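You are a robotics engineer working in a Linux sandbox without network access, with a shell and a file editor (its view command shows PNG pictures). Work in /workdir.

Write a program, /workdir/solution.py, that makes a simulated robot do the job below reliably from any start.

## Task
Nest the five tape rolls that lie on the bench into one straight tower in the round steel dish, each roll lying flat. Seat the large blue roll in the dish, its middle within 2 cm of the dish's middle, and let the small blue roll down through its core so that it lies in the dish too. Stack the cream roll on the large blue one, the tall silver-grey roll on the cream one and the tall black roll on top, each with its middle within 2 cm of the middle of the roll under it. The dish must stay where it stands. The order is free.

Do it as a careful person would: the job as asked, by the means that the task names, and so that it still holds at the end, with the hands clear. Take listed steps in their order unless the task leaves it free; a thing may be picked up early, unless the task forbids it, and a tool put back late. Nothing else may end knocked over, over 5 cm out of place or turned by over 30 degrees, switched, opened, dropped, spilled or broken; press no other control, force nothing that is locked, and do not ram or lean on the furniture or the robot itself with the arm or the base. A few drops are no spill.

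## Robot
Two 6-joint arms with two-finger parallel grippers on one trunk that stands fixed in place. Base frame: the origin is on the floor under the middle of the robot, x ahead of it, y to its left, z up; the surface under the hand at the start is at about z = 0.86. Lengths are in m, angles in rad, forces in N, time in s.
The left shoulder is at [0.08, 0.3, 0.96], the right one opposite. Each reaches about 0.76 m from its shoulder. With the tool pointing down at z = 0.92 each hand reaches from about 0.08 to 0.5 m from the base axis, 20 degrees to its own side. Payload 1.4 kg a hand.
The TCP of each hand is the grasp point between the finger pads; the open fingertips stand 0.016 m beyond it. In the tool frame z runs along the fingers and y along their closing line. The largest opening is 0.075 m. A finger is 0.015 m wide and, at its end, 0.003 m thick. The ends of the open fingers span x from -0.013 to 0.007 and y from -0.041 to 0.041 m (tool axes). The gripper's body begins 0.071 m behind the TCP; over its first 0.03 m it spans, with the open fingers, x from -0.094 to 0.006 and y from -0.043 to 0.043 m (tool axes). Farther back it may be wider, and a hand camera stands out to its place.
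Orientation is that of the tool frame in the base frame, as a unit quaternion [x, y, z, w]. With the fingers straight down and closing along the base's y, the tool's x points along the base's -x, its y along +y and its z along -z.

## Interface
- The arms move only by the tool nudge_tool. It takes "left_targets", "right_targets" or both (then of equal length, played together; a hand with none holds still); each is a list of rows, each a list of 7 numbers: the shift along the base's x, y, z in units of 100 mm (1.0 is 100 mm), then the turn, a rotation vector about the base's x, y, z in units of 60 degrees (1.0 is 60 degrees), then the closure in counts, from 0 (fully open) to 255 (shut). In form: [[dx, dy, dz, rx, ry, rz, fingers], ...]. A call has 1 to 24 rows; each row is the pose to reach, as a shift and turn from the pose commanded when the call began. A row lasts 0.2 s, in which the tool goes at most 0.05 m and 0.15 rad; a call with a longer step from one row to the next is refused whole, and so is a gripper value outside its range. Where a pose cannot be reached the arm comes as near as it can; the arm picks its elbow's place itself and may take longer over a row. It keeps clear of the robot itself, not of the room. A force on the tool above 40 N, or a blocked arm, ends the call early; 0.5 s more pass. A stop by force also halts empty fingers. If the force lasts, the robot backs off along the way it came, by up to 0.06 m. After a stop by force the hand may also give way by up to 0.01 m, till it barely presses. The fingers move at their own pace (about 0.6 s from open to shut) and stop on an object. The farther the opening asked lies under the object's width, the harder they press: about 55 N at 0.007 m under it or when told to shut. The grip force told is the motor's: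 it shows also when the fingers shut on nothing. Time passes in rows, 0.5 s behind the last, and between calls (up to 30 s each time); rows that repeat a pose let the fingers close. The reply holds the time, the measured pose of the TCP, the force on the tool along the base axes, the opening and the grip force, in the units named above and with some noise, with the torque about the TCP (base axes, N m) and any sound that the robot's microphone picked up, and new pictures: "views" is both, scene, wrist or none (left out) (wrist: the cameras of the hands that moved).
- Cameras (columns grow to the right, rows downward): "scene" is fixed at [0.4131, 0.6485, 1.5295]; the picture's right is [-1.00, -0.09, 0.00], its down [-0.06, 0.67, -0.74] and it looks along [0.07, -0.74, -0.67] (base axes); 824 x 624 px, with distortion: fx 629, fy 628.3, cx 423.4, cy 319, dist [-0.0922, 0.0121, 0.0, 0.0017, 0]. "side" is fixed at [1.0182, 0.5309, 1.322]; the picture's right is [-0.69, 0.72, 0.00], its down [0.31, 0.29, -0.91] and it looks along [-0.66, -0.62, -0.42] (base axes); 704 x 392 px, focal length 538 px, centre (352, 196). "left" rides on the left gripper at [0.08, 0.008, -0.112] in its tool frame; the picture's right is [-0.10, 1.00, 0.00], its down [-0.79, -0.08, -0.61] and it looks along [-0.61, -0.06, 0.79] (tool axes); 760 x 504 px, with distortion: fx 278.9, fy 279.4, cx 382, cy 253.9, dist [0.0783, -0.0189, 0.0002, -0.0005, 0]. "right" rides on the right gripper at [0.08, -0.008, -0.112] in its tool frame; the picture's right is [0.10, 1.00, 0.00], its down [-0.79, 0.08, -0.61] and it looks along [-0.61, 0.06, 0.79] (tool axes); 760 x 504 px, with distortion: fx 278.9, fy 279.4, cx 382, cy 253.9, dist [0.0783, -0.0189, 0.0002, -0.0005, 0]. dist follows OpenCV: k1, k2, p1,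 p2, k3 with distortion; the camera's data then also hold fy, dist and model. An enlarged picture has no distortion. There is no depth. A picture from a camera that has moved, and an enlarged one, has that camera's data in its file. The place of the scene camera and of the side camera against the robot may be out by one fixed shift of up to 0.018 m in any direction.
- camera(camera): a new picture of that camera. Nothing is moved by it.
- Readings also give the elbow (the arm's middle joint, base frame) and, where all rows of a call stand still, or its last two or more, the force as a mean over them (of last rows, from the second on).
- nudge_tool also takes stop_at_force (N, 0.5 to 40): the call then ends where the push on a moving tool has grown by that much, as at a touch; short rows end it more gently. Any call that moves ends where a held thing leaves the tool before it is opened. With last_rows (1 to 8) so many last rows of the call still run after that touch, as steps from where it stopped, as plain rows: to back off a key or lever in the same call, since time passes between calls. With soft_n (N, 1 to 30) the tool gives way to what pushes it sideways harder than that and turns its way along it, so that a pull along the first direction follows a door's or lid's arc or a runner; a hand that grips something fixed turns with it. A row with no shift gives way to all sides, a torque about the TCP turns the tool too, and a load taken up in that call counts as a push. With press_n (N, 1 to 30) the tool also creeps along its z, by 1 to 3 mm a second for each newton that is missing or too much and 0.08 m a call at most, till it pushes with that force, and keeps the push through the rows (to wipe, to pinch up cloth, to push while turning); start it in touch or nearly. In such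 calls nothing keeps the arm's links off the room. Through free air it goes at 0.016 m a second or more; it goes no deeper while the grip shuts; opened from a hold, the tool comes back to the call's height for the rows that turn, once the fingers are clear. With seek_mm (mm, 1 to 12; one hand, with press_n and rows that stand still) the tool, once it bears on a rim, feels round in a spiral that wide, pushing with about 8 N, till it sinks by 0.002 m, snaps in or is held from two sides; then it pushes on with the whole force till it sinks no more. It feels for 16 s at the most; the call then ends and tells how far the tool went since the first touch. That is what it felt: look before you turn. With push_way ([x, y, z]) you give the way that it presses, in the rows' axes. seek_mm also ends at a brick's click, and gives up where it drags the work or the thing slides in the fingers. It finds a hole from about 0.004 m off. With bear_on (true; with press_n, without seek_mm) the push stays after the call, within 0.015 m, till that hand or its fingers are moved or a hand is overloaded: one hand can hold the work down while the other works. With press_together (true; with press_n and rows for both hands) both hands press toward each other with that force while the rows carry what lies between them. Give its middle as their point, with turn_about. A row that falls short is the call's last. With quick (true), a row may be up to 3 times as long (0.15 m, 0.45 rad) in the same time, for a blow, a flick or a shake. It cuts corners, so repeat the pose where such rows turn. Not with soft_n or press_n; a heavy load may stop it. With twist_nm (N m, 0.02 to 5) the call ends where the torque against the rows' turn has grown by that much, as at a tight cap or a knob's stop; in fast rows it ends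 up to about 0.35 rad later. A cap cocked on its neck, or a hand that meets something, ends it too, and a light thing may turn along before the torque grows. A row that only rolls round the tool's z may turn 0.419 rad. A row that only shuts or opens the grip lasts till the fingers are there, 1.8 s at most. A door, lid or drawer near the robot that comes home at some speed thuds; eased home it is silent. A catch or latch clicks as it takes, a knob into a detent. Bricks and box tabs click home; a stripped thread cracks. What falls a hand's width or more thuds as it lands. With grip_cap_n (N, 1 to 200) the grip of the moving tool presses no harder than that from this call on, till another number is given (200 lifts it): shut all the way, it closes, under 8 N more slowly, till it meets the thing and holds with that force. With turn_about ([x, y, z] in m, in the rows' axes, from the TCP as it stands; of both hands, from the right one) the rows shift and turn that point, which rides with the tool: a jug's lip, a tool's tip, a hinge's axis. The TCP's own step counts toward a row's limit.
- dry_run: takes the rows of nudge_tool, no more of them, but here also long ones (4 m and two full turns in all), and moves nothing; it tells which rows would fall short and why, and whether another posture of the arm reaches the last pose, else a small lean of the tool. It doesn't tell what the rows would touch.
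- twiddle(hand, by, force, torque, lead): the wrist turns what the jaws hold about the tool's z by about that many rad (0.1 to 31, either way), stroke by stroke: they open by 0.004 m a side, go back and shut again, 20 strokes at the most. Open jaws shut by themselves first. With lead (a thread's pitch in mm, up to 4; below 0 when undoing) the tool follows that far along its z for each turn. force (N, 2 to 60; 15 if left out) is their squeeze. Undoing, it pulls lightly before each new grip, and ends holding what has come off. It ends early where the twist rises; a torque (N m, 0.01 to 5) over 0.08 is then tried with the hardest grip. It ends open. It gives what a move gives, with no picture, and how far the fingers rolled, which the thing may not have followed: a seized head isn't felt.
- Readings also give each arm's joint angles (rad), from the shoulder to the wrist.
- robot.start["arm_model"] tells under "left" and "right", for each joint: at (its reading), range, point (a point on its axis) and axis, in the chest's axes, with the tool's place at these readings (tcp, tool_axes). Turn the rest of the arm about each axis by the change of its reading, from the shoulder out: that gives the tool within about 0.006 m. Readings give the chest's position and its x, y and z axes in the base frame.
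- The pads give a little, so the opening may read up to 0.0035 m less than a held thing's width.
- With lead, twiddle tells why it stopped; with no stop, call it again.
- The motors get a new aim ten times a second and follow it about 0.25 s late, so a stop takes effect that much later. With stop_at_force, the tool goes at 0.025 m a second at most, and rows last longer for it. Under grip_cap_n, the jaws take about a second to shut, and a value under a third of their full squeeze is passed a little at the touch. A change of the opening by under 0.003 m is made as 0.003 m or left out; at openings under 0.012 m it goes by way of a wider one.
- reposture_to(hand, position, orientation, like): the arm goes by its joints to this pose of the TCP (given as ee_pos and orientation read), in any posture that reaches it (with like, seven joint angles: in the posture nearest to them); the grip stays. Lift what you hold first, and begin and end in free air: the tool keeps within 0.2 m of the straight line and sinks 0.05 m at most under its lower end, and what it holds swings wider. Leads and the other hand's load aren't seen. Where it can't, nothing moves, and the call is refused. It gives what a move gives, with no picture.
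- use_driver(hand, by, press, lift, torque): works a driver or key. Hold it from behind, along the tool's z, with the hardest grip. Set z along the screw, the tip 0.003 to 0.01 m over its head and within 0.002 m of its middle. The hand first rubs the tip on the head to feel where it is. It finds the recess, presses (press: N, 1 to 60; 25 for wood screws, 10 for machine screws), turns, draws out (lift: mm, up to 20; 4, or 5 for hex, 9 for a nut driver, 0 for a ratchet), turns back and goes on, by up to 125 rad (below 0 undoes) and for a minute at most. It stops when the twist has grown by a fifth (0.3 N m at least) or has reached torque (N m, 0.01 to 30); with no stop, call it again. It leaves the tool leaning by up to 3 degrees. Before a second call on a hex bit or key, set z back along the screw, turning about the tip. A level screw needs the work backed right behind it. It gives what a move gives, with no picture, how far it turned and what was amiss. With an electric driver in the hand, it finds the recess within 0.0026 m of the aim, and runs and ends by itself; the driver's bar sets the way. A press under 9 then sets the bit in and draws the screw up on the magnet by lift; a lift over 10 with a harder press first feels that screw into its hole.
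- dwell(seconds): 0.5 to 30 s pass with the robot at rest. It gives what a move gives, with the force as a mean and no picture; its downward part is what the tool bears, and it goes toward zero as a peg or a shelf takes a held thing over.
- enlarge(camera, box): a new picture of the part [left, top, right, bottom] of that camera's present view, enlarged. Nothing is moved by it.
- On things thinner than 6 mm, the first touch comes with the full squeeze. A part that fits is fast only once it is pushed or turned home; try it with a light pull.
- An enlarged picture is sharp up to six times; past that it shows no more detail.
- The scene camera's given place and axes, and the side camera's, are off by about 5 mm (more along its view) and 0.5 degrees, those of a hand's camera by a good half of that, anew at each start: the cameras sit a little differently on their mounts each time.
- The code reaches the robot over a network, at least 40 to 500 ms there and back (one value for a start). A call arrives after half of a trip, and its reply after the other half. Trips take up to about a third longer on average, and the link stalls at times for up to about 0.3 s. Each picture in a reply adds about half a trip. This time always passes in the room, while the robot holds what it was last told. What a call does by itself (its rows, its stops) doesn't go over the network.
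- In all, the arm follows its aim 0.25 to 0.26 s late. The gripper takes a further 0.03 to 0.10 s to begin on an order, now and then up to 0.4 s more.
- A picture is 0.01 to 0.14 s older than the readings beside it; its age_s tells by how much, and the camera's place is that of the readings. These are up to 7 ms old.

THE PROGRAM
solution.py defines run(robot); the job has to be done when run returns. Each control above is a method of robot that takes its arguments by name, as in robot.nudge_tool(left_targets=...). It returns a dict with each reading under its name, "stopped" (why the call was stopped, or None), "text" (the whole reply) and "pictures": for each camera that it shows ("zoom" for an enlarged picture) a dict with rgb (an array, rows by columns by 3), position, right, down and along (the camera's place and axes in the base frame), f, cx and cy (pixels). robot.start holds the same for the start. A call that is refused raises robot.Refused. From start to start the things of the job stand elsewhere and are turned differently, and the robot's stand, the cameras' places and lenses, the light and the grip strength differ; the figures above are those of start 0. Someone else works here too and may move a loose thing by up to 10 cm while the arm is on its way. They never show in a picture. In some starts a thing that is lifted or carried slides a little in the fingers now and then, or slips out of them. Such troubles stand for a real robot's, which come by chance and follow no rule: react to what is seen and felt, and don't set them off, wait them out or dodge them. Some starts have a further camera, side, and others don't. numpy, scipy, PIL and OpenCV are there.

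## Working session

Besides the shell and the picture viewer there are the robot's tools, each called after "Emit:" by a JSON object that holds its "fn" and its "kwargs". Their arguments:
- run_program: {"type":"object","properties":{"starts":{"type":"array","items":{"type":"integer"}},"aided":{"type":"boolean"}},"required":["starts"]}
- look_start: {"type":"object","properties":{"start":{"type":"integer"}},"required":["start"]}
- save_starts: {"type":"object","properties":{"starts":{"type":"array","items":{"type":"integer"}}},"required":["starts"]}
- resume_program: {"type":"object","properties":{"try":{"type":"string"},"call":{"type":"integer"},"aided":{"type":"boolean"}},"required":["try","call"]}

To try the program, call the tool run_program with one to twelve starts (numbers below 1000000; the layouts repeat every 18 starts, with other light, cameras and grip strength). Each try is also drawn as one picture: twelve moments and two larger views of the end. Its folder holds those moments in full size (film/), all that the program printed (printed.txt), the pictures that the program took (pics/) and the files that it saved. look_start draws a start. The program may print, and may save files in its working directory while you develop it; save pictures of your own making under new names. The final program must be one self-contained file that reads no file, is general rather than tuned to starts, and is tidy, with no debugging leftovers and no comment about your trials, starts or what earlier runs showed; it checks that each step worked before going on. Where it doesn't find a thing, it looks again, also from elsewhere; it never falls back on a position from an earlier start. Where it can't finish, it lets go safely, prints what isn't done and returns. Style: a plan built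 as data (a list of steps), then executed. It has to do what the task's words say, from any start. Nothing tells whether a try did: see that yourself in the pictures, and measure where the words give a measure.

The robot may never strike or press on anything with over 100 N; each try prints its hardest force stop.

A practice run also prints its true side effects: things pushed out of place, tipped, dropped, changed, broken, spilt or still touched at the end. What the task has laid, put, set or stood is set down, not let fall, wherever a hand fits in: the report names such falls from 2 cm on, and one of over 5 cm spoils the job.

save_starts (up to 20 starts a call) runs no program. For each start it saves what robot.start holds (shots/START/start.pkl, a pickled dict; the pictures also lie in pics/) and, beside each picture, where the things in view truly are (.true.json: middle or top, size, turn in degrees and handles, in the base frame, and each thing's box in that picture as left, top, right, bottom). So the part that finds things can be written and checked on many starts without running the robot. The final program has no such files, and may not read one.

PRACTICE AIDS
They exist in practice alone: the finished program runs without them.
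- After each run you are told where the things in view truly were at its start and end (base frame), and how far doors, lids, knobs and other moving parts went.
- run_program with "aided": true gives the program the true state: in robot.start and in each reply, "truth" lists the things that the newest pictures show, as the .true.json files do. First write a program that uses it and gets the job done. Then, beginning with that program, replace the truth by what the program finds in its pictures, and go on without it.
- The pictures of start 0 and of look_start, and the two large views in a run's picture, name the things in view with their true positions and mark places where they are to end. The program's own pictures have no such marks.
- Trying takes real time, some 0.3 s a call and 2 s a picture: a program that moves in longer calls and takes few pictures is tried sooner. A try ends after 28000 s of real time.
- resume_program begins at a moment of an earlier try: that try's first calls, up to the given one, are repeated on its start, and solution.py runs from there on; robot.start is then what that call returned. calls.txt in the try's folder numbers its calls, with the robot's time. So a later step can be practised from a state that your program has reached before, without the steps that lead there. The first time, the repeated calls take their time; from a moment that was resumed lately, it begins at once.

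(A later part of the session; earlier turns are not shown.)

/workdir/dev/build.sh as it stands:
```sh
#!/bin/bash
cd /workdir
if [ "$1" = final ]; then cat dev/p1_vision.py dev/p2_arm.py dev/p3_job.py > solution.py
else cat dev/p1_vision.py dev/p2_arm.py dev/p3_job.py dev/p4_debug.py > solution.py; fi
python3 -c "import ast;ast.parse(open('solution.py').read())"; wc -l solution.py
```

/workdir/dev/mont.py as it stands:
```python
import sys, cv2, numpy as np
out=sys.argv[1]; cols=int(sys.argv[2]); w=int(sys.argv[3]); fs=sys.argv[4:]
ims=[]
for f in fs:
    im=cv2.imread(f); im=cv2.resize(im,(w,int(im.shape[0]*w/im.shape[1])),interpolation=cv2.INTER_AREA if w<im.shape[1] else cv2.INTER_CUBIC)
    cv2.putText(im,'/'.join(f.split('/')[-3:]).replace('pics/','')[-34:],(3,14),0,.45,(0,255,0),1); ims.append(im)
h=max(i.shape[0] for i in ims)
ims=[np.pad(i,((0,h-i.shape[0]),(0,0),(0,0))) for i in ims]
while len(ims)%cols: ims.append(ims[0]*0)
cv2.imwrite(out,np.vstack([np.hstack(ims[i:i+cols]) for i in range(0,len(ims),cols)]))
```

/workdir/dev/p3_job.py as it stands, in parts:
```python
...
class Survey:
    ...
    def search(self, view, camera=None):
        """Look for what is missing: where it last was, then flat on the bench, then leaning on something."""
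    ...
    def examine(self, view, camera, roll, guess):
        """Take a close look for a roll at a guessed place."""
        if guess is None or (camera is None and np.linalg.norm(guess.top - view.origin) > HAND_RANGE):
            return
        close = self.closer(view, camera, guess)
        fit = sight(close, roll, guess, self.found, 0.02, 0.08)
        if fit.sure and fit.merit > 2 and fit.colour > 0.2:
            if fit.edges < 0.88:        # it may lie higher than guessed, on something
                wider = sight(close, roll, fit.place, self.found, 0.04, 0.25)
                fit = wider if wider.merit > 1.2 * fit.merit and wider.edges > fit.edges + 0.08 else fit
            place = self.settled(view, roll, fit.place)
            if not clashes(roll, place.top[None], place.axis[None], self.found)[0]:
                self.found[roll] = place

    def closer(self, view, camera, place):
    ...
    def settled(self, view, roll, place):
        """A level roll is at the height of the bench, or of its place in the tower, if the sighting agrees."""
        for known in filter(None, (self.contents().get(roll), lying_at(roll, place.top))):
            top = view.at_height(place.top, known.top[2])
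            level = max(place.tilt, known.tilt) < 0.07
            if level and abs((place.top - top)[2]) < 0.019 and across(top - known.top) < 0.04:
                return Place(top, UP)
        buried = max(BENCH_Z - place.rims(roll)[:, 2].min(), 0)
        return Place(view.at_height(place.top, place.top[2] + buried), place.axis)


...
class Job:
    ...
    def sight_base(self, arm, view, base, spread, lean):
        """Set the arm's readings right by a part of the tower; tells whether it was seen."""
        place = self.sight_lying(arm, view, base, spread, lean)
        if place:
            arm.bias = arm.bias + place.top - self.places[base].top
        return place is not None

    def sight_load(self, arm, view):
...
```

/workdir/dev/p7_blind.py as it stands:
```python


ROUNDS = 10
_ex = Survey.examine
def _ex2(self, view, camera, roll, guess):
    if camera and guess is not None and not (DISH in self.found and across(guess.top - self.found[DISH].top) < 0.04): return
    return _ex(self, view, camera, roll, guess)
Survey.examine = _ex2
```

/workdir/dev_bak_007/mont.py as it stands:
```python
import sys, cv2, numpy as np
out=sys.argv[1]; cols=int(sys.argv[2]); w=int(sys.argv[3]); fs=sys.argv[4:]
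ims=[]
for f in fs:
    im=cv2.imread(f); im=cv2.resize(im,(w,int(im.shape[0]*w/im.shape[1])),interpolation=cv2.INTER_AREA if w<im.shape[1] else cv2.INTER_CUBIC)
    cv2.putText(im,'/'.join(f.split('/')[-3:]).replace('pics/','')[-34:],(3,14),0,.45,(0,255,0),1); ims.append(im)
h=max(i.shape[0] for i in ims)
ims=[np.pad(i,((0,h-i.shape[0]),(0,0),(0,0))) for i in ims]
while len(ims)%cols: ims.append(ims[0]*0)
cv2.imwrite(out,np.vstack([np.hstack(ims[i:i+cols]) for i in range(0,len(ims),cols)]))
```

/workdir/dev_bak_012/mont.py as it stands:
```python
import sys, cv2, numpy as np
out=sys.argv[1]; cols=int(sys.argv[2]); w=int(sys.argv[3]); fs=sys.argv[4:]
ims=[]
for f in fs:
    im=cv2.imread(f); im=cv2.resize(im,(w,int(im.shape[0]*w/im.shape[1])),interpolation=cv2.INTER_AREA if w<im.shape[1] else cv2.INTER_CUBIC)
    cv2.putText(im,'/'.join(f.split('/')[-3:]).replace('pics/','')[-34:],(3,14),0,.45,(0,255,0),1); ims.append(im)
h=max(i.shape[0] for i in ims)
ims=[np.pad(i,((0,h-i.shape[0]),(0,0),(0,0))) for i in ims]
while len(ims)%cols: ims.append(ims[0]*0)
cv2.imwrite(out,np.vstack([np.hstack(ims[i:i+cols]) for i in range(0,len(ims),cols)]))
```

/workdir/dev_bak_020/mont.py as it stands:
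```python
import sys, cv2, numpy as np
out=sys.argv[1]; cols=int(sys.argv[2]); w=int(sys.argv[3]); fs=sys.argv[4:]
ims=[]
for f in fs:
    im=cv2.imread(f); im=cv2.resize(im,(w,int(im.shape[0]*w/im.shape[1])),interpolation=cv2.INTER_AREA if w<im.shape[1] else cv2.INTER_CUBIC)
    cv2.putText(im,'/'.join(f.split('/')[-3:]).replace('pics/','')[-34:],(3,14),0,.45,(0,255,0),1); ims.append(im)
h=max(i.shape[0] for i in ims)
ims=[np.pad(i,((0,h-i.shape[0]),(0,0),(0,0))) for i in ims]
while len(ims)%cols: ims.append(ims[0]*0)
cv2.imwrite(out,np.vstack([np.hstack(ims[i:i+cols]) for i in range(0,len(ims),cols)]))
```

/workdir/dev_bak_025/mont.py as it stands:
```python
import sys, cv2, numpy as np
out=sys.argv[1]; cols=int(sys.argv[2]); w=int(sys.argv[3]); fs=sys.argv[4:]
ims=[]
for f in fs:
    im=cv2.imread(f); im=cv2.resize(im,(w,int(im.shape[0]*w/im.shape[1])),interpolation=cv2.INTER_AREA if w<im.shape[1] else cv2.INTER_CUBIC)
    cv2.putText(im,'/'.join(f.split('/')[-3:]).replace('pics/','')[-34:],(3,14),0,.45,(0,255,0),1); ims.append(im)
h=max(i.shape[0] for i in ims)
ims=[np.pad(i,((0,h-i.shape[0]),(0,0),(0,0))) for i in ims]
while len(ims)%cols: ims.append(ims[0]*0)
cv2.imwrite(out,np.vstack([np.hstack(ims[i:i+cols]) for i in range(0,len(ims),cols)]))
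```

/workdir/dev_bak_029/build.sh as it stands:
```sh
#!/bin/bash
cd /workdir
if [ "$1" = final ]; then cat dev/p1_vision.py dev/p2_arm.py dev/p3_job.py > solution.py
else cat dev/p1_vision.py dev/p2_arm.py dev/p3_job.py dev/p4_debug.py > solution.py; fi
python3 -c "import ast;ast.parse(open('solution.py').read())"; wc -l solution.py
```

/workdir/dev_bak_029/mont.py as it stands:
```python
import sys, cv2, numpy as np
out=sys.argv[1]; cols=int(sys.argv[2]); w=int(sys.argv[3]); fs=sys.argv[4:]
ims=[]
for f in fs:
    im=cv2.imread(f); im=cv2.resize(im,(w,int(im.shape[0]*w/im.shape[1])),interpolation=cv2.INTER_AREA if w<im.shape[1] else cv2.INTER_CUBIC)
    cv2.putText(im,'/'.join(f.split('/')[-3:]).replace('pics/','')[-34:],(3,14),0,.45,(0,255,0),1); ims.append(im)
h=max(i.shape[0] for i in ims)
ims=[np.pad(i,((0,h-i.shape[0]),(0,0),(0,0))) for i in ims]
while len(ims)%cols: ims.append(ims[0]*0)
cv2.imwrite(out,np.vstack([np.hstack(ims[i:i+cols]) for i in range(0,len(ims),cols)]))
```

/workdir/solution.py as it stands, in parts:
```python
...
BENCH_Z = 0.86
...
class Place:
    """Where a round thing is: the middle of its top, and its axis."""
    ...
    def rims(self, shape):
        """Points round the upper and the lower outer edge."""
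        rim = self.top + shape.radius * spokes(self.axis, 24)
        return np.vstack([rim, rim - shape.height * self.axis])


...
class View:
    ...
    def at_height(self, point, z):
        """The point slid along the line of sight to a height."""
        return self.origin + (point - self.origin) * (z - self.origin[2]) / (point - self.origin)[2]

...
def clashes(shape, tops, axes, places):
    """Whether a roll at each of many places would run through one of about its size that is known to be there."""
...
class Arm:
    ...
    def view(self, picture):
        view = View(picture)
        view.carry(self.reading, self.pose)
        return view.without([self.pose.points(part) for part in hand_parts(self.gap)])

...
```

Emit:
{"fn": "run_program", "kwargs": {"starts": [21,32,46], "aided": true}}

```text
start 21: the program ran to its end; ended at 778 s after 258 calls; force stops 0; side effects: none; picture: runs/031_start21/film.png
truly, at the start (base frame, m): masking tape middle [0.511, -0.157, 0.872], turned 46.0 degrees; screw dish middle [0.542, 0.09, 0.881], turned -135.0 degrees; insulating tape middle [0.666, -0.198, 0.869], turned -105.0 degrees; masking tape middle [0.502, 0.315, 0.872], turned -18.0 degrees; duct tape middle [0.66, 0.33, 0.884], turned -90.0 degrees; duct tape middle [0.592, -0.315, 0.884], turned 8.0 degrees; drive pulley middle [0.75, 0.185, 0.867], turned -90.0 degrees; sponge middle [0.76, 0.38, 0.876]; felt oil applicator middle [0.53, -0.66, 0.886], turned -90.0 degrees; wire basket middle [0.585, 0.64, 0.897], turned -90.0 degrees; brass gear middle [0.78, 0.24, 0.866], turned -90.0 degrees; drip tray middle [0.585, 0.64, 0.868], turned -90.0 degrees; stripped tape transport middle [0.765, 0.1, 0.868], turned -87.0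 degrees; 3 x 10 mm flange screw middle [0.785, -0.123, 0.863], turned 41.0 degrees; 3 x 8 mm tapping screw middle [0.767, -0.084, 0.862], turned 15.0 degrees; push rivet middle [0.774, -0.094, 0.863], turned -37.0 degrees
truly, at the end (base frame, m): masking tape middle [0.54, 0.095, 0.886], turned 72.0 degrees; screw dish middle [0.542, 0.09, 0.881], turned -135.0 degrees; masking tape middle [0.542, 0.088, 0.911], turned -45.0 degrees; duct tape middle [0.547, 0.084, 0.948], turned -129.0 degrees; duct tape middle [0.547, 0.09, 0.996], turned 27.0 degrees
truly, parts that move: input selector turns from -55 (shut) to 55 (open) degrees: -55 at the start, -55 to -55 on the way, -55 at the end; bath start key slides from 0 (shut) to 2 (open) mm: -0 at the start, -0 to -0 on the way, -0 at the end; volume knob turns from -135 (shut) to 135 (open) degrees: -135 at the start, -135 to -135 on the way, -135 at the end; bath lid turns from 0 (shut) to 100 (open) degrees: -0 at the start, -0 to -0 on the way, -0 at the end; bath timer turns from -45 (shut) to 45 (open) degrees: 0 at the start, 0 to 0 on the way, 0 at the end; test key slides from 0 (shut) to 2 (open) mm: -0 at the start, -0 to -0 on the way, -0 at the end
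The tower stands in the dish.

start 32: the program ran to its end; ended at 1091 s after 349 calls; force stops 0; side effects: none; picture: runs/031_start32/film.png
truly, at the start (base frame, m): masking tape middle [0.523, -0.142, 0.872], turned -132.0 degrees; screw dish middle [0.564, 0.087, 0.881], turned 41.0 degrees; insulating tape middle [0.693, -0.155, 0.869], turned -63.0 degrees; masking tape middle [0.508, 0.271, 0.872], turned 7.0 degrees; duct tape middle [0.66, 0.33, 0.884], turned -90.0 degrees; duct tape middle [0.713, -0.306, 0.884], turned -147.0 degrees; sponge middle [0.76, 0.38, 0.876]; drive pulley middle [0.75, 0.185, 0.867], turned -90.0 degrees; felt oil applicator middle [0.53, -0.66, 0.886], turned -90.0 degrees; wire basket middle [0.585, 0.64, 0.897], turned -90.0 degrees; brass gear middle [0.78, 0.24, 0.866], turned -90.0 degrees; drip tray middle [0.585, 0.64, 0.868], turned -90.0 degrees; stripped tape transport middle [0.765, 0.1, 0.868], turned -87.0 degrees; 3 x 10 mm flange screw middle [0.785, -0.123, 0.863], turned 41.0 degrees; 3 x 8 mm tapping screw middle [0.767, -0.084, 0.862], turned 15.0 degrees; push rivet middle [0.774, -0.094, 0.863], turned -37.0 degrees
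truly, at the end (base frame, m): masking tape middle [0.565, 0.091, 0.886], turned -98.0 degrees; screw dish middle [0.564, 0.087, 0.881], turned 41.0 degrees; masking tape middle [0.566, 0.086, 0.911], turned -10.0 degrees; duct tape middle [0.567, 0.083, 0.948], turned -135.0 degrees; duct tape middle [0.568, 0.086, 0.996], turned -127.0 degrees
truly, parts that move: input selector turns from -55 (shut) to 55 (open) degrees: -55 at the start, -55 to -55 on the way, -55 at the end; bath start key slides from 0 (shut) to 2 (open) mm: -0 at the start, -0 to -0 on the way, -0 at the end; volume knob turns from -135 (shut) to 135 (open) degrees: -135 at the start, -135 to -135 on the way, -135 at the end; joint yoke turns from -40 (shut) to 40 (open) degrees: 2.2 at the start, 2.2 to 2.2 on the way, 2.2 at the end; bath lid turns from 0 (shut) to 100 (open) degrees: -0 at the start, -0 to -0 on the way, -0 at the end; bath timer turns from -45 (shut) to 45 (open) degrees: 0 at the start, 0 to 0 on the way, 0 at the end; outer nylon roller turns from 0 (shut) to 360 (open) degrees: 0 at the start, 0 to 0 on the way, 0 at the end
Setback: the right arm was stopped: stopped in row 10 (right hand): the held thing left the tool; the commanded pose is now the measured one.
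The tower stands in the dish.

start 46: the program ran to its end; ended at 647 s after 150 calls; force stops 0; side effects: none; picture: runs/031_start46/film.png
truly, at the start (base frame, m): masking tape middle [0.486, -0.16, 0.872], turned -157.0 degrees; screw dish middle [0.543, 0.119, 0.881], turned 166.0 degrees; insulating tape middle [0.635, -0.096, 0.869], turned 23.0 degrees; masking tape middle [0.449, 0.285, 0.872], turned 10.0 degrees; duct tape middle [0.586, 0.444, 0.884], turned 79.0 degrees; duct tape middle [0.677, -0.234, 0.884], turned -80.0 degrees; input selector middle [0.725, -0.47, 0.891], turned to -55.0 degrees (shut -55.0, open 55.0); flat screwdriver middle [0.675, -0.58, 0.875], turned -87.0 degrees; drive pulley middle [0.7, 0.235, 0.867], turned -90.0 degrees; volume knob middle [0.725, -0.535, 0.891], turned to -135.0 degrees (shut -135.0, open 135.0); 3 x 10 mm flange screw middle [0.735, -0.073, 0.863], turned 41.0 degrees; push rivet middle [0.724, -0.044, 0.863], turned -37.0 degrees; 3 x 8 mm tapping screw middle [0.717, -0.034, 0.862], turned 15.0 degrees; sponge middle [0.71, 0.43, 0.876]; brass gear middle [0.73, 0.29, 0.866], turned -90.0 degrees; 3 x 8 mm flange screw middle [0.724, -0.032, 0.863], turned 158.0 degrees
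truly, at the end (base frame, m): masking tape middle [0.545, 0.114, 0.886], turned -131.0 degrees; screw dish middle [0.543, 0.119, 0.881], turned 166.0 degrees; insulating tape middle [0.635, -0.096, 0.869], turned 23.0 degrees; masking tape middle [0.449, 0.285, 0.872], turned 10.0 degrees; duct tape middle [0.586, 0.444, 0.884], turned 79.0 degrees; duct tape middle [0.677, -0.234, 0.884], turned -80.0 degrees; felt oil applicator middle [0.48, -0.61, 0.886], turned -90.0 degrees
truly, parts that move: input selector turns from -55 (shut) to 55 (open) degrees: -55 at the start, -55 to -55 on the way, -55 at the end; volume knob turns from -135 (shut) to 135 (open) degrees: -135 at the start, -135 to -135 on the way, -135 at the end; bath start key slides from 0 (shut) to 2 (open) mm: -0 at the start, -0 to -0 on the way, -0 at the end; test key slides from 0 (shut) to 2 (open) mm: -0 at the start, -0 to -0 on the way, -0 at the end; joint yoke turns from -40 (shut) to 40 (open) degrees: 2.2 at the start, 2.2 to 2.2 on the way, 2.2 at the end; bath lid turns from 0 (shut) to 100 (open) degrees: -0 at the start, -0 to -0 on the way, -0 at the end; bath timer turns from -45 (shut) to 45 (open) degrees: 0 at the start, 0 to 0 on the way, 0 at the end
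Setback: no hand can take the small blue roll anywhere.
Setback: no hand can take the small blue roll anywhere.
Setback: no hand can take the small blue roll anywhere.
Not done: the small blue roll isn't seated in the large blue roll.
Not done: the cream roll isn't seated on the large blue roll.
Not done: the silver-grey roll isn't seated on the cream roll.
Not done: the black roll isn't seated on the silver-grey roll.
```

```bash
cd /workdir && for s in 21 32 46; do grep -n -- "-> {\|-> [lr]\|TROUBLE" runs/031_start$s/log.txt | cut -c1-230; echo; done; grep -v "  move" runs/031_start46/log.txt | grep -n "small" | cut -c1-200 | head -40
```

```text
50:33    -> {'dish': '[542 101 902]', 'cream': '[489 317 885]', 'silve': '[658 329 908]', 'large': '[513 -148 885]', 'small': '[671 -185 879]', 'black': '[600 -307 908]'}
52:33    -> right pitch 45 hold [-3 -46 2] effort [18] to [542 101 898]
184:91    -> {'dish': '[542 101 902]', 'large': '[542 104 898]', 'black': '[602 -279 908]', 'small': '[669 -165 879]', 'silve': '[659 332 908]', 'cream': '[506 318 885]'}
186:91    -> right pitch 45 hold [-1 -23 8] effort [22] to [542 104 892]
296:144    -> {'dish': '[542 101 902]', 'large': '[538 107 898]', 'small': '[545 104 892]', 'silve': '[659 332 908]', 'cream': '[506 318 885]', 'black': '[606 -275 908]'}
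298:144    -> left pitch 30 hold [-3 46 3] effort [8] to [538 107 923]
393:193    -> {'dish': '[542 101 902]', 'cream': '[540 101 923]', 'small': '[545 104 892]', 'large': '[538 107 898]', 'silve': '[660 335 908]', 'black': '[606 -276 908]'}
395:193    -> left pitch 45 hold [-5 -46 -5] effort [4] to [540 101 971]
461:230    -> {'dish': '[542 101 902]', 'silve': '[545 97 971]', 'cream': '[540 101 923]', 'small': '[545 104 892]', 'large': '[538 107 898]', 'black': '[606 -277 908]'}
463:230    -> right pitch 55 hold [-3 46 -0] effort [13] to [545 97 1019]
512:258    -> {'dish': '[542 101 902]', 'black': '[544 103 1019]', 'cream': '[540 101 923]', 'silve': '[545 97 971]', 'small': '[545 104 892]', 'large': '[538 107 898]'}

59:37    -> {'dish': '[560 90 902]', 'cream': '[503 271 885]', 'silve': '[660 327 908]', 'large': '[517 -134 885]', 'black': '[713 -302 908]', 'small': '[694 -153 879]'}
61:37    -> left pitch 45 hold [-3 46 2] effort [19] to [560 90 898]
217:103    -> {'dish': '[560 90 902]', 'large': '[564 92 898]', 'black': '[704 -311 908]', 'small': '[689 -158 879]', 'silve': '[658 330 908]', 'cream': '[508 272 885]'}
219:103    -> right pitch 50 hold [0 -23 9] effort [24] to [564 92 892]
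344:168    -> {'dish': '[560 90 902]', 'large': '[560 95 898]', 'small': '[566 92 892]', 'silve': '[659 330 908]', 'cream': '[508 272 885]', 'black': '[703 -292 908]'}
346:168    -> left pitch 35 hold [-3 46 3] effort [8] to [560 95 923]
442:217    -> {'dish': '[560 90 902]', 'cream': '[561 90 923]', 'small': '[566 92 892]', 'large': '[560 95 898]', 'silve': '[654 329 908]', 'black': '[706 -290 908]'}
444:217    -> left pitch 40 hold [-5 -46 -5] effort [3] to [561 90 971]
508:254    -> {'dish': '[560 90 902]', 'silve': '[562 89 971]', 'cream': '[561 90 923]', 'small': '[566 92 892]', 'large': '[560 95 898]', 'black': '[706 -290 908]'}
510:254    -> right pitch 55 hold [-3 -46 -0] effort [23] to [562 89 1019]
531:266 TROUBLE the right arm was stopped: stopped in row 10 (right hand): the held thing left the tool; the commanded pose is now the measured one
561:285    -> {'dish': '[560 90 902]', 'silve': '[562 89 971]', 'cream': '[561 90 923]', 'small': '[566 92 892]', 'large': '[560 95 898]', 'black': '[671 -151 908]'}
563:285    -> right pitch 50 hold [-4 -46 -3] effort [7] to [517 -134 908]
627:322    -> {'dish': '[560 90 902]', 'silve': '[562 89 971]', 'cream': '[561 90 923]', 'small': '[566 92 892]', 'large': '[560 95 898]', 'black': '[520 -127 908]'}
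629:322    -> left pitch 50 hold [-4 -46 -3] effort [6] to [562 89 1019]
677:349    -> {'dish': '[560 90 902]', 'black': '[563 91 1019]', 'cream': '[561 90 923]', 'silve': '[562 89 971]', 'small': '[566 92 892]', 'large': '[560 95 898]'}

48:33    -> {'dish': '[550 109 902]', 'cream': '[435 291 885]', 'silve': '[587 442 908]', 'large': '[500 -176 885]', 'small': '[650 -111 879]', 'black': '[681 -251 908]'}
50:33    -> left pitch 50 hold [-3 -46 1] effort [21] to [550 109 898]
194:91    -> {'dish': '[550 109 902]', 'large': '[552 105 898]', 'small': '[550 69 954]', 'black': '[655 -255 908]', 'cream': '[463 269 885]', 'silve': '[596 427 908]'}
196:91    -> left pitch 20 hold [-3 -23 6] effort [inf] to [552 105 892]
197:91 TROUBLE no hand can take the small blue roll anywhere
254:111    -> {'dish': '[550 109 902]', 'small': '[550 70 953]', 'large': '[552 105 898]', 'silve': '[596 423 908]', 'cream': '[462 269 885]', 'black': '[658 -243 908]'}
256:111    -> left pitch 20 hold [-3 -23 6] effort [inf] to [552 105 892]
257:111 TROUBLE no hand can take the small blue roll anywhere
313:130    -> {'dish': '[550 109 902]', 'small': '[550 70 953]', 'large': '[552 105 898]', 'silve': '[596 423 908]', 'cream': '[462 269 885]', 'black': '[659 -247 908]'}
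315:130    -> left pitch 20 hold [-3 -23 6] effort [inf] to [552 105 892]
316:130 TROUBLE no hand can take the small blue roll anywhere
373:150    -> {'dish': '[550 109 902]', 'small': '[550 70 952]', 'large': '[552 105 898]', 'silve': '[596 424 908]', 'cream': '[462 270 885]', 'black': '[659 -247 908]'}

5:11   fit#3 small e0.87 c0.9 m8.4 OK d [5 -4 -2] ax [-3.   0.1] err [1 4 -2] T[635 -96 878] t0
10:15   fit#8 small e0.92 c1.0 m7.7 OK d [6 -8 -5] ax [ 0.6 -0.5] err [-15 11 -8] T[635 -96 878] t0
16:19   fit#14 small e0.87 c1.0 m6.2 OK d [-0 1 2] ax [-2.8  1.4] err [-1 -3 1] T[635 -96 878] t0
18:23   fit#16 small e0.70 c0.8 m3.1 OK d [1 -0 -5] ax [-0.5 -1.3] err [1 -4 -5] T[635 -96 878] t0
22:28   fit#20 small e0.89 c1.0 m7.2 OK d [-8 -4 5] ax [-1.7 -2.9] err [18 -20 8] T[635 -96 878] t0
25:32   fit#23 small e0.92 c1.0 m8.3 OK d [1 1 -1] ax [-1.3 -0.6] err [13 -15 2] T[635 -96 878] t0
27:32   fit#25 small e0.92 c1.0 m8.3 OK d [1 1 -1] ax [-1.2 -0.4] err [13 -16 1] T[635 -96 878] t0
30:33    -> {'dish': '[550 109 902]', 'cream': '[435 291 885]', 'silve': '[587 442 908]', 'large': '[500 -176 885]', 'small': '[650 -111 879]', 'black': '[681 -251 908]'}
70:67   fit#54 small e0.94 c1.0 m8.2 OK d [-8 5 -37] ax [-1.7 -3.2] err [7 -10 3] T[635 -96 878] t0
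74:67   fit#58 small e0.81 c1.0 m2.2 OK d [-85 125 28] ax [-18.2  54.3] err [-171 330 68] T[635 -96 878] t0
79:69   fit#63 small e0.67 c1.0 m1.6 NO d [-25 110 34] ax [-7.4  9.6] err [-11 95 75] T[635 -96 878] t0
84:70   fit#68 small e0.68 c1.0 m1.2 OK d [-42 81 2] ax [-16.6   9.5] err [-128 286 43] T[635 -96 878] t0
89:73   fit#73 small e0.94 c1.0 m8.2 OK d [-8 5 -38] ax [-1.9 -3.4] err [7 -10 3] T[635 -96 878] t0
93:73   fit#77 small e0.89 c1.0 m2.6 OK d [-0 -40 36] ax [-18.7  33.4] err [-86 165 77] T[635 -96 878] t0
94:74   fit#78 small e0.91 c1.0 m2.7 OK d [1 1 -1] ax [-16.7  32.9] err [-85 165 76] T[635 -96 878] t0
104:77   fit#88 small e0.91 c1.0 m7.2 OK d [1 1 -1] ax [-1.3 -0.7] err [-0 -15 3] T[635 -96 878] t0
138:91    -> {'dish': '[550 109 902]', 'large': '[552 105 898]', 'small': '[550 69 954]', 'black': '[655 -255 908]', 'cream': '[463 269 885]', 'silve': '[596 427 908]'}
139:91 ROUTE small 
141:91 TROUBLE no hand can take the small blue roll anywhere
145:94   fit#123 small e0.91 c1.0 m2.7 OK d [-0 1 -1] ax [-15.9  32.8] err [-85 166 74] T[635 -96 878] t0
187:110   fit#165 small e0.92 c1.0 m7.6 OK d [2 1 -2] ax [-1.3 -0.9] err [9 -13 2] T[635 -96 878] t0
192:111    -> {'dish': '[550 109 902]', 'small': '[550 70 953]', 'large': '[552 105 898]', 'silve': '[596 423 908]', 'cream': '[462 269 885]', 'black': '[658 -243 908]'}
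193:111 ROUTE small 
195:111 TROUBLE no hand can take the small blue roll anywhere
199:114   fit#171 small e0.91 c1.0 m2.7 OK d [0 -0 0] ax [-15.8  32.6] err [-85 166 75] T[635 -96 878] t0
240:129   fit#212 small e0.92 c1.0 m7.6 OK d [1 0 -1] ax [0.1 0.1] err [4 -16 -3] T[635 -96 878] t0
245:130    -> {'dish': '[550 109 902]', 'small': '[550 70 953]', 'large': '[552 105 898]', 'silve': '[596 423 908]', 'cream': '[462 269 885]', 'black': '[659 -247 908]'}
246:130 ROUTE small 
248:130 TROUBLE no hand can take the small blue roll anywhere
252:133   fit#218 small e0.91 c1.0 m2.7 OK d [-0 1 -1] ax [-15.6  32.7] err [-85 166 74] T[635 -96 878] t0
294:149   fit#260 small e0.92 c1.0 m7.6 OK d [1 0 -1] ax [-0.6 -0.1] err [6 -16 -0] T[635 -96 878] t0
299:150    -> {'dish': '[550 109 902]', 'small': '[550 70 952]', 'large': '[552 105 898]', 'silve': '[596 424 908]', 'cream': '[462 270 885]', 'black': '[659 -247 908]'}
```

```bash
cd /workdir && python3 - <<'E'
import glob,re,numpy as np
rows=[]
for f in sorted(glob.glob('runs/0[123]*/log.txt')):
    if int(f[5:8])<17: continue
    ctx=''
    for l in open(f):
        w=l.split()
        if len(w)>1 and w[1].isupper() and w[1] not in('PARK',): ctx=w[1]
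        m=re.search(r'fit#(\d+) (\S+) e(\S+) c(\S+) m(\S+) OK d \[(.*?)\] ax \[(.*?)\] err \[(.*?)\] T\[(.*?)\] t(\S+)',l)
        if m and ctx=='SURVEY' and not m[2].startswith('dish'):
            ax=np.hypot(*map(float,m[7].split())); err=np.linalg.norm(list(map(float,m[8].split())))
            if ax>10 and float(m[5])>1.6 and float(m[4])>0.2: rows.append((f[5:16],m[1],m[2],m[3],m[4],m[5],'ax%.0f'%ax,'err%.0f'%err,'t'+m[10]))
good=[r for r in rows if float(r[7][3:])<35]; bad=[r for r in rows if r not in good]
print(len(good),len(bad))
for r in good: print('G',*r)
for r in bad[:8]+bad[-45:]: 
    if not r[0].startswith('029'): print('B',*r)
E
```

```text
38 154
G 019_start32 130 small 0.78 1.0 2.1 ax57 err20 t0
G 019_start32 131 small 0.82 1.0 2.3 ax56 err18 t0
G 019_start32 142 small 0.82 1.0 2.3 ax56 err18 t0
G 019_start32 155 small 0.82 1.0 2.3 ax56 err18 t0
G 019_start32 168 small 0.82 1.0 2.3 ax56 err17 t0
G 019_start33 23 large 0.95 1.0 8.9 ax21 err7 t25
G 020_start37 107 small 0.72 1.0 2.6 ax33 err27 t0
G 020_start37 108 small* 0.81 1.0 2.0 ax33 err27 t0
G 020_start37 110 large* 0.68 0.4 2.0 ax27 err20 t0
G 020_start37 152 large* 0.70 0.4 2.1 ax27 err21 t0
G 020_start37 191 large* 0.70 0.4 2.3 ax27 err22 t0
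G 020_start37 226 large* 0.70 1.0 3.5 ax28 err18 t0
G 020_start37 268 large* 0.68 1.0 3.2 ax28 err21 t0
G 020_start37 306 large* 0.68 1.0 3.3 ax28 err26 t0
G 020_start37 340 large* 0.71 1.0 3.5 ax27 err25 t0
G 020_start37 444 small 0.72 1.0 2.6 ax33 err26 t0
G 020_start37 445 small 0.73 1.0 2.8 ax31 err28 t0
G 020_start37 501 small 0.72 1.0 2.6 ax31 err28 t0
G 020_start37 557 small 0.72 1.0 2.7 ax31 err29 t0
G 020_start37 607 small 0.73 1.0 2.7 ax31 err30 t0
G 020_start37 657 small 0.73 1.0 2.8 ax31 err29 t0
G 020_start39 79 silve 0.86 1.0 5.9 ax33 err14 t36
G 020_start39 80 silve 0.91 1.0 6.6 ax33 err17 t36
G 020_start41 78 silve 0.83 0.9 5.0 ax40 err12 t45
G 020_start41 79 silve 0.92 1.0 6.5 ax40 err15 t45
G 020_start41 90 silve 0.93 1.0 3.7 ax50 err14 t61
G 020_start41 141 silve 0.93 1.0 3.7 ax50 err14 t61
G 020_start41 189 silve 0.93 1.0 3.7 ax50 err14 t61
G 020_start41 238 silve 0.93 1.0 3.7 ax50 err14 t61
G 031_start46 52 black 0.94 1.0 8.0 ax10 err15 t0
G 031_start46 71 black 0.94 1.0 8.1 ax10 err15 t0
G 031_start46 125 black 0.94 1.0 8.1 ax11 err15 t0
G 031_start46 139 black 0.94 1.0 8.0 ax10 err15 t0
G 031_start46 159 black 0.94 1.0 8.1 ax10 err15 t0
G 031_start46 206 black 0.93 1.0 8.1 ax11 err16 t0
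G 031_start46 220 black 0.94 1.0 8.0 ax10 err15 t0
G 031_start46 235 black 0.94 1.0 8.0 ax11 err16 t0
G 031_start46 254 black 0.93 1.0 8.0 ax11 err15 t0
B 020_start37 148 small* 0.73 1.0 2.6 ax32 err35 t0
B 020_start37 172 small* 0.79 1.0 1.8 ax33 err50 t0
B 020_start37 183 small* 0.74 1.0 2.7 ax33 err39 t0
B 020_start37 211 small* 0.75 1.0 3.5 ax32 err49 t0
B 020_start37 249 small* 0.82 1.0 2.0 ax33 err48 t0
B 020_start37 264 small* 0.74 1.0 2.7 ax33 err39 t0
B 020_start37 288 small* 0.81 1.0 2.0 ax34 err55 t0
B 020_start37 298 small* 0.73 1.0 2.5 ax32 err40 t0
B 031_start21 59 small 0.72 1.0 2.0 ax11 err89 t0
B 031_start32 72 black 0.70 0.6 3.2 ax11 err343 t0
B 031_start32 74 small 0.75 1.0 1.8 ax53 err378 t0
B 031_start32 95 small 0.75 1.0 1.8 ax53 err378 t0
B 031_start46 56 black 0.72 0.7 3.7 ax30 err309 t0
B 031_start46 58 small 0.81 1.0 2.2 ax57 err378 t0
B 031_start46 75 black 0.71 0.6 3.5 ax35 err309 t0
B 031_start46 77 small 0.89 1.0 2.6 ax38 err201 t0
B 031_start46 78 small 0.91 1.0 2.7 ax37 err201 t0
B 031_start46 123 small 0.91 1.0 2.7 ax36 err201 t0
B 031_start46 128 black 0.72 0.6 3.6 ax35 err309 t0
B 031_start46 142 black 0.73 0.6 3.7 ax35 err310 t0
B 031_start46 160 black 0.72 0.6 3.6 ax36 err310 t0
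B 031_start46 171 small 0.91 1.0 2.7 ax36 err201 t0
B 031_start46 176 black 0.73 0.7 3.7 ax37 err311 t0
B 031_start46 190 black 0.72 0.6 3.6 ax25 err311 t0
B 031_start46 202 black 0.80 1.0 2.7 ax16 err209 t0
B 031_start46 207 black 0.72 0.6 3.7 ax25 err311 t0
B 031_start46 218 small 0.91 1.0 2.7 ax36 err201 t0
B 031_start46 223 black 0.72 0.6 3.5 ax35 err309 t0
B 031_start46 250 black 0.79 1.0 2.6 ax16 err229 t0
B 031_start46 255 black 0.72 0.6 3.6 ax26 err311 t0
```

```bash
cd /workdir && python3 dev/mont.py /tmp/m.png 3 500 runs/031_start46/fits/058.jpg runs/031_start46/fits/077.jpg runs/031_start46/fits/078.jpg
```

```text
(no output)
```

View /tmp/m.png

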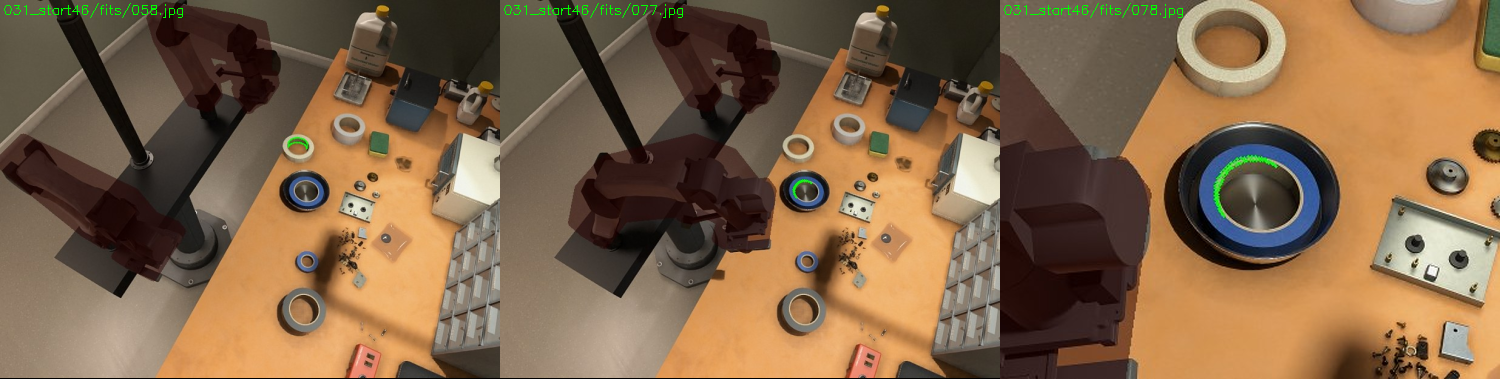

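```bash
cd /workdir && grep -n "fit#\(4[6-9]\|5[0-9]\|6[0-9]\|7[0-3]\) \|move . [0-9]* ask.*z10[3-9]\|bias" runs/031_start46/log.txt | cut -c1-200 | head -60
```

```text
8:8   move l 9 ask [58 59 86] got [54 59 85] z1059 F4 gap 75.0/0  
9:11   move l 6 ask [0 0 0] got [0 0 0] z1059 F4 gap 75.0/0  
15:12   move l 13 ask [162 -28 1] got [159 -28 4] z1063 F5 gap 75.0/0  
16:15   move l 6 ask [0 0 0] got [1 -0 0] z1063 F5 gap 75.0/0  
22:16   move l 14 ask [4 -185 -3] got [5 -184 -3] z1060 F7 gap 75.0/0  
23:19   move l 6 ask [0 0 0] got [0 -0 0] z1060 F6 gap 75.0/0  
28:20   move l 13 ask [-169 8 -0] got [-165 7 -3] z1057 F2 gap 75.0/0  
29:23   move l 6 ask [0 0 0] got [-0 0 -0] z1057 F2 gap 75.0/0  
34:25   move r 9 ask [60 -59 86] got [59 -58 84] z1058 F3 gap 75.0/0  
35:28   move r 6 ask [0 0 0] got [0 -0 0] z1059 F3 gap 75.0/0  
39:29   move r 13 ask [159 27 1] got [157 24 6] z1065 F7 gap 75.0/0  
40:32   move r 6 ask [0 0 0] got [0 0 0] z1065 F6 gap 75.0/0  
56:35    -> bias [-6 8 -4] twist [ 0.2  2.2 -0.1]
93:52   fit#46 large e0.95 c1.0 m3.5 OK d [0 0 -0] ax [-0.  -0.3] err [7 -11 1] T[541 118 928] t0 hold [-4 -44 -1] [46.8  0.7]
106:62   fit#47 large e0.70 c1.0 m2.0 OK d [-4 4 -12] ax [ 6.  -4.4] err [-1 -8 14] T[545 114 898] t0
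107:62   fit#48 large* e0.93 c1.0 m5.3 OK d [-1 1 2] ax [-0.2  0.1] err [6 -9 2] T[545 114 898] t0
113:66   fit#49 dish* e0.91 c0.7 m2.2 OK d [-1 4 -6] ax [-0.1  0. ] err [6 -7 -6] T[543 119 902] t0
114:67   fit#50 large* e0.97 c1.0 m7.3 OK d [1 -2 3] ax [-0.6 -0.3] err [8 -11 3] T[545 114 898] t0
115:67   fit#51 silve e0.95 c1.0 m8.3 OK d [7 -9 -39] ax [-0.8 -0.1] err [8 -11 1] T[586 444 908] t0
116:67   fit#52 black e0.94 c1.0 m8.0 OK d [3 10 -51] ax [  1.9 -10.3] err [7 -7 -11] T[677 -234 908] t0
117:67   fit#53 cream e0.94 c1.0 m8.2 OK d [22 -17 -40] ax [-0.1 -0.6] err [8 -10 1] T[449 285 884] t0
118:67   fit#54 small e0.94 c1.0 m8.2 OK d [-8 5 -37] ax [-1.7 -3.2] err [7 -10 3] T[635 -96 878] t0
119:67   fit#55 silve e0.84 c1.0 m6.6 OK d [-96 179 -79] ax [-0.3 -0.3] err [-132 -157 -39] T[586 444 908] t0
120:67   fit#56 black e0.72 c0.7 m3.7 OK d [6 -82 76] ax [-11.2 -27.5] err [-121 260 116] T[677 -234 908] t0
121:67   fit#57 cream e0.94 c1.0 m8.2 OK d [-93 166 -39] ax [-0.2 -0.6] err [8 -11 1] T[449 285 884] t0
122:67   fit#58 small e0.81 c1.0 m2.2 OK d [-85 125 28] ax [-18.2  54.3] err [-171 330 68] T[635 -96 878] t0
123:69   fit#59 dish* e0.90 c0.7 m1.6 OK d [-13 8 2] ax [-0.   0.1] err [-6 -3 2] T[543 119 902] t0
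124:69   fit#60 silve e0.89 c1.0 m6.3 OK d [6 -4 -40] ax [-0.2  0.2] err [7 -6 0] T[586 444 908] t0
125:69   fit#61 black e0.87 c1.0 m6.4 OK d [6 1 -40] ax [ 0.1 -0.1] err [10 -16 -0] T[677 -234 908] t0
126:69   fit#62 cream e0.80 c1.0 m4.8 OK d [22 -19 -39] ax [-0.3  0.5] err [8 -13 2] T[449 285 884] t0
127:69   fit#63 small e0.67 c1.0 m1.6 NO d [-25 110 34] ax [-7.4  9.6] err [-11 95 75] T[635 -96 878] t0
128:69   fit#64 silve e0.81 c1.0 m5.0 OK d [-97 170 -64] ax [-0.3  0.2] err [-133 -165 -24] T[586 444 908] t0
129:69   fit#65 black e0.57 c0.7 m1.3 NO d [8 -10 -3] ax [-3.4  4. ] err [-29 -346 37] T[586 444 908] t0
130:70   fit#66 black e0.57 c0.6 m1.2 NO d [-0 3 -1] ax [-3.6  4.2] err [-29 -343 35] T[586 444 908] t0
131:70   fit#67 cream e0.80 c1.0 m4.7 OK d [-88 157 -36] ax [-0.5  0.6] err [13 -20 4] T[449 285 884] t0
132:70   fit#68 small e0.68 c1.0 m1.2 OK d [-42 81 2] ax [-16.6   9.5] err [-128 286 43] T[635 -96 878] t0
133:71   move r 18 ask [225 133 93] got [221 131 95] z1063 F8 gap 75.0/0  
134:73   fit#69 dish* e0.91 c0.7 m2.2 OK d [-1 4 -5] ax [-0.1  0. ] err [6 -7 -5] T[543 119 902] t0
135:73   fit#70 silve e0.95 c1.0 m8.3 OK d [7 -9 -39] ax [-0.8 -0.1] err [8 -11 1] T[586 444 908] t0
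136:73   fit#71 black e0.94 c1.0 m8.1 OK d [3 10 -51] ax [ 2.  -9.9] err [7 -7 -11] T[677 -234 908] t0
137:73   fit#72 cream e0.94 c1.0 m8.2 OK d [22 -16 -41] ax [-0.1 -0.7] err [8 -10 -0] T[449 285 884] t0
138:73   fit#73 small e0.94 c1.0 m8.2 OK d [-8 5 -38] ax [-1.9 -3.4] err [7 -10 3] T[635 -96 878] t0
151:77   move r 6 ask [0 0 0] got [1 1 1] z1063 F5 gap 75.0/0  
166:79   move l 8 ask [73 -5 80] got [69 -3 78] z1060 F4 gap 31.8/147  
177:84   move l 6 ask [0 0 0] got [1 -0 1] z1061 F3 gap 31.8/147  
183:85   move l 14 ask [159 118 1] got [158 115 3] z1064 F4 gap 31.8/147  
190:90   move l 6 ask [0 0 0] got [0 1 -0] z1064 F3 gap 31.8/147  
215:97   move l 10 ask [100 -25 92] got [96 -26 91] z1061 F4 gap 31.8/147  
231:103   move l 6 ask [0 0 0] got [1 -1 1] z1062 F3 gap 31.8/147  
239:105   move r 17 ask [246 32 92] got [244 31 95] z1063 F7 gap 75.0/0  
246:110   move r 6 ask [0 0 0] got [0 0 0] z1063 F5 gap 75.0/0  
275:117   move l 10 ask [100 -24 90] got [96 -23 88] z1061 F4 gap 31.8/147  
290:122   move l 6 ask [0 0 0] got [1 -1 1] z1062 F3 gap 31.8/147  
298:124   move r 17 ask [248 41 93] got [248 39 94] z1061 F3 gap 75.0/0  
305:129   move r 6 ask [0 0 0] got [0 0 -0] z1061 F2 gap 75.0/0  
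335:137   move l 10 ask [100 -20 90] got [98 -19 88] z1060 F3 gap 31.8/147  
350:142   move l 6 ask [0 0 0] got [1 -1 1] z1061 F3 gap 31.8/147  
358:144   move r 17 ask [246 35 91] got [243 32 91] z1061 F1 gap 75.0/0  
365:149   move r 6 ask [0 0 0] got [-0 0 -0] z1060 F5 gap 75.0/0  
```

```bash
cd /workdir && python3 - <<'E'
p='dev/p3_job.py'; s=open(p).read()
def rep(a,b):
    global s
    assert s.count(a)==1,(s.count(a),a); s=s.replace(a,b)
rep('''        buried = max(BENCH_Z - place.rims(roll)[:, 2].min(), 0)
        return Place(view.at_height(place.top, place.top[2] + buried), place.axis)
''','''        return place
''')
rep('''            if not clashes(roll, place.top[None], place.axis[None], self.found)[0]:
                self.found[roll] = place
''','''            doubtful = place.tilt > 0.2 and (fit.edges < 0.8 or fit.merit < 3.2)    # stray arcs pass for a leaning roll
            buried = place.rims(roll)[:, 2].min() < BENCH_Z - 0.014
            if not (doubtful or buried or clashes(roll, place.top[None], place.axis[None], self.found)[0]):
                self.found[roll] = place
''')
open(p,'w').write(s)
E
awk 'length>120{print FILENAME":"FNR}' dev/p[123]_*.py; dev/build.sh; cat dev/p7_blind.py >> solution.py
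```

```text
1310 solution.py
```

Emit:
{"fn": "run_program", "kwargs": {"starts": [46,24,28], "aided": true}}

```text
start 46: the program ran to its end; ended at 992 s after 311 calls; force stops 0; side effects: none; picture: runs/032_start46/film.png
truly, at the start (base frame, m): masking tape middle [0.486, -0.16, 0.872], turned -157.0 degrees; screw dish middle [0.543, 0.119, 0.881], turned 166.0 degrees; insulating tape middle [0.635, -0.096, 0.869], turned 23.0 degrees; masking tape middle [0.449, 0.285, 0.872], turned 10.0 degrees; duct tape middle [0.586, 0.444, 0.884], turned 79.0 degrees; duct tape middle [0.677, -0.234, 0.884], turned -80.0 degrees; input selector middle [0.725, -0.47, 0.891], turned to -55.0 degrees (shut -55.0, open 55.0); flat screwdriver middle [0.675, -0.58, 0.875], turned -87.0 degrees; drive pulley middle [0.7, 0.235, 0.867], turned -90.0 degrees; volume knob middle [0.725, -0.535, 0.891], turned to -135.0 degrees (shut -135.0, open 135.0); 3 x 10 mm flange screw middle [0.735, -0.073, 0.863], turned 41.0 degrees; push rivet middle [0.724, -0.044, 0.863], turned -37.0 degrees; 3 x 8 mm tapping screw middle [0.717, -0.034, 0.862], turned 15.0 degrees; sponge middle [0.71, 0.43, 0.876]; brass gear middle [0.73, 0.29, 0.866], turned -90.0 degrees; 3 x 8 mm flange screw middle [0.724, -0.032, 0.863], turned 158.0 degrees
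truly, at the end (base frame, m): masking tape middle [0.544, 0.122, 0.886], turned -126.0 degrees; screw dish middle [0.542, 0.119, 0.881], turned 168.0 degrees; masking tape middle [0.545, 0.12, 0.911], turned -7.0 degrees; duct tape middle [0.544, 0.116, 0.948], turned 41.0 degrees; duct tape middle [0.551, 0.117, 0.996], turned -43.0 degrees; felt oil applicator middle [0.48, -0.61, 0.886], turned -90.0 degrees
truly, parts that move: input selector turns from -55 (shut) to 55 (open) degrees: -55 at the start, -55 to -55 on the way, -55 at the end; volume knob turns from -135 (shut) to 135 (open) degrees: -135 at the start, -135 to -135 on the way, -135 at the end; bath start key slides from 0 (shut) to 2 (open) mm: -0 at the start, -0 to -0 on the way, -0 at the end; test key slides from 0 (shut) to 2 (open) mm: -0 at the start, -0 to -0 on the way, -0 at the end; joint yoke turns from -40 (shut) to 40 (open) degrees: 2.2 at the start, 2.2 to 2.2 on the way, 2.2 at the end; bath lid turns from 0 (shut) to 100 (open) degrees: -0 at the start, -0 to -0 on the way, -0 at the end; bath timer turns from -45 (shut) to 45 (open) degrees: 0 at the start, 0 to 0 on the way, 0 at the end; outer nylon roller turns from 0 (shut) to 360 (open) degrees: 0 at the start, 0 to 0 on the way, 0 at the end
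Setback: the black roll isn't where it was.
The tower stands in the dish.

start 24: the program ran to its end; ended at 861 s after 288 calls; force stops 0; side effects: none; picture: runs/032_start24/film.png
truly, at the start (base frame, m): masking tape middle [0.448, -0.143, 0.872], turned 174.0 degrees; screw dish middle [0.511, 0.123, 0.881], turned 5.0 degrees; insulating tape middle [0.496, -0.026, 0.869], turned -171.0 degrees; masking tape middle [0.455, 0.336, 0.872], turned 141.0 degrees; duct tape middle [0.61, 0.38, 0.884], turned -90.0 degrees; duct tape middle [0.605, -0.323, 0.884], turned -129.0 degrees; felt oil applicator middle [0.48, -0.61, 0.886], turned -90.0 degrees; input selector middle [0.725, -0.47, 0.891], turned to -55.0 degrees (shut -55.0, open 55.0); flat screwdriver middle [0.675, -0.58, 0.875], turned -87.0 degrees; drive pulley middle [0.7, 0.235, 0.867], turned -90.0 degrees; tin of oiled felt middle [0.58, -0.655, 0.866], turned -90.0 degrees; volume knob middle [0.725, -0.535, 0.891], turned to -135.0 degrees (shut -135.0, open 135.0); 3 x 10 mm flange screw middle [0.735, -0.073, 0.863], turned 41.0 degrees; 3 x 8 mm tapping screw middle [0.744, -0.08, 0.862], turned -37.0 degrees; push rivet middle [0.724, -0.044, 0.863], turned -37.0 degrees; 3 x 8 mm tapping screw middle [0.717, -0.034, 0.862], turned 15.0 degrees
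truly, at the end (base frame, m): masking tape middle [0.509, 0.119, 0.886], turned -167.0 degrees; screw dish middle [0.511, 0.124, 0.881], turned 5.0 degrees; masking tape middle [0.509, 0.117, 0.911], turned 113.0 degrees; duct tape middle [0.509, 0.116, 0.948], turned -116.0 degrees; duct tape middle [0.511, 0.117, 0.996], turned -87.0 degrees; felt oil applicator middle [0.48, -0.61, 0.886], turned -90.0 degrees
truly, parts that move: input selector turns from -55 (shut) to 55 (open) degrees: -55 at the start, -55 to -55 on the way, -55 at the end; volume knob turns from -135 (shut) to 135 (open) degrees: -135 at the start, -135 to -135 on the way, -135 at the end; bath start key slides from 0 (shut) to 2 (open) mm: -0 at the start, -0 to -0 on the way, -0 at the end; test key slides from 0 (shut) to 2 (open) mm: -0 at the start, -0 to -0 on the way, -0 at the end; bath timer turns from -45 (shut) to 45 (open) degrees: 0 at the start, 0 to 0 on the way, 0 at the end; bath lid turns from 0 (shut) to 100 (open) degrees: -0 at the start, -0 to -0 on the way, -0 at the end; outer nylon roller turns from 0 (shut) to 360 (open) degrees: 0 at the start, 0 to 0 on the way, 0 at the end
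The tower stands in the dish.

start 28: the program ran to its end; ended at 853 s after 294 calls; force stops 0; side effects: none; picture: runs/032_start28/film.png
truly, at the start (base frame, m): masking tape middle [0.486, -0.16, 0.872], turned -157.0 degrees; screw dish middle [0.543, 0.119, 0.881], turned 166.0 degrees; insulating tape middle [0.635, -0.096, 0.869], turned 23.0 degrees; masking tape middle [0.449, 0.285, 0.872], turned 10.0 degrees; duct tape middle [0.586, 0.444, 0.884], turned 79.0 degrees; duct tape middle [0.677, -0.234, 0.884], turned -80.0 degrees; felt oil applicator middle [0.48, -0.61, 0.886], turned -90.0 degrees; input selector middle [0.725, -0.47, 0.891], turned to -55.0 degrees (shut -55.0, open 55.0); flat screwdriver middle [0.675, -0.58, 0.875], turned -87.0 degrees; drive pulley middle [0.7, 0.235, 0.867], turned -90.0 degrees; tin of oiled felt middle [0.58, -0.655, 0.866], turned -90.0 degrees; volume knob middle [0.725, -0.535, 0.891], turned to -135.0 degrees (shut -135.0, open 135.0); 3 x 10 mm flange screw middle [0.735, -0.073, 0.863], turned 41.0 degrees; 3 x 8 mm tapping screw middle [0.717, -0.034, 0.862], turned 15.0 degrees; 3 x 8 mm flange screw middle [0.724, -0.032, 0.863], turned 158.0 degrees; brass gear middle [0.73, 0.29, 0.866], turned -90.0 degrees
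truly, at the end (base frame, m): masking tape middle [0.54, 0.12, 0.886], turned -142.0 degrees; screw dish middle [0.543, 0.119, 0.881], turned 166.0 degrees; masking tape middle [0.542, 0.118, 0.911], turned -21.0 degrees; duct tape middle [0.543, 0.117, 0.948], turned 47.0 degrees; duct tape middle [0.547, 0.117, 0.996], turned -46.0 degrees; felt oil applicator middle [0.48, -0.61, 0.886], turned -90.0 degrees
truly, parts that move: input selector turns from -55 (shut) to 55 (open) degrees: -55 at the start, -55 to -55 on the way, -55 at the end; volume knob turns from -135 (shut) to 135 (open) degrees: -135 at the start, -135 to -135 on the way, -135 at the end; bath start key slides from 0 (shut) to 2 (open) mm: -0 at the start, -0 to -0 on the way, -0 at the end; joint yoke turns from -40 (shut) to 40 (open) degrees: 2.2 at the start, 2.2 to 2.2 on the way, 2.2 at the end; bath lid turns from 0 (shut) to 100 (open) degrees: -0 at the start, -0 to -0 on the way, -0 at the end; bath timer turns from -45 (shut) to 45 (open) degrees: 0 at the start, 0 to 0 on the way, 0 at the end; test key slides from 0 (shut) to 2 (open) mm: -0 at the start, -0 to -0 on the way, -0 at the end; outer nylon roller turns from 0 (shut) to 360 (open) degrees: 0 at the start, 0 to 0 on the way, 0 at the end
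The tower stands in the dish.
```

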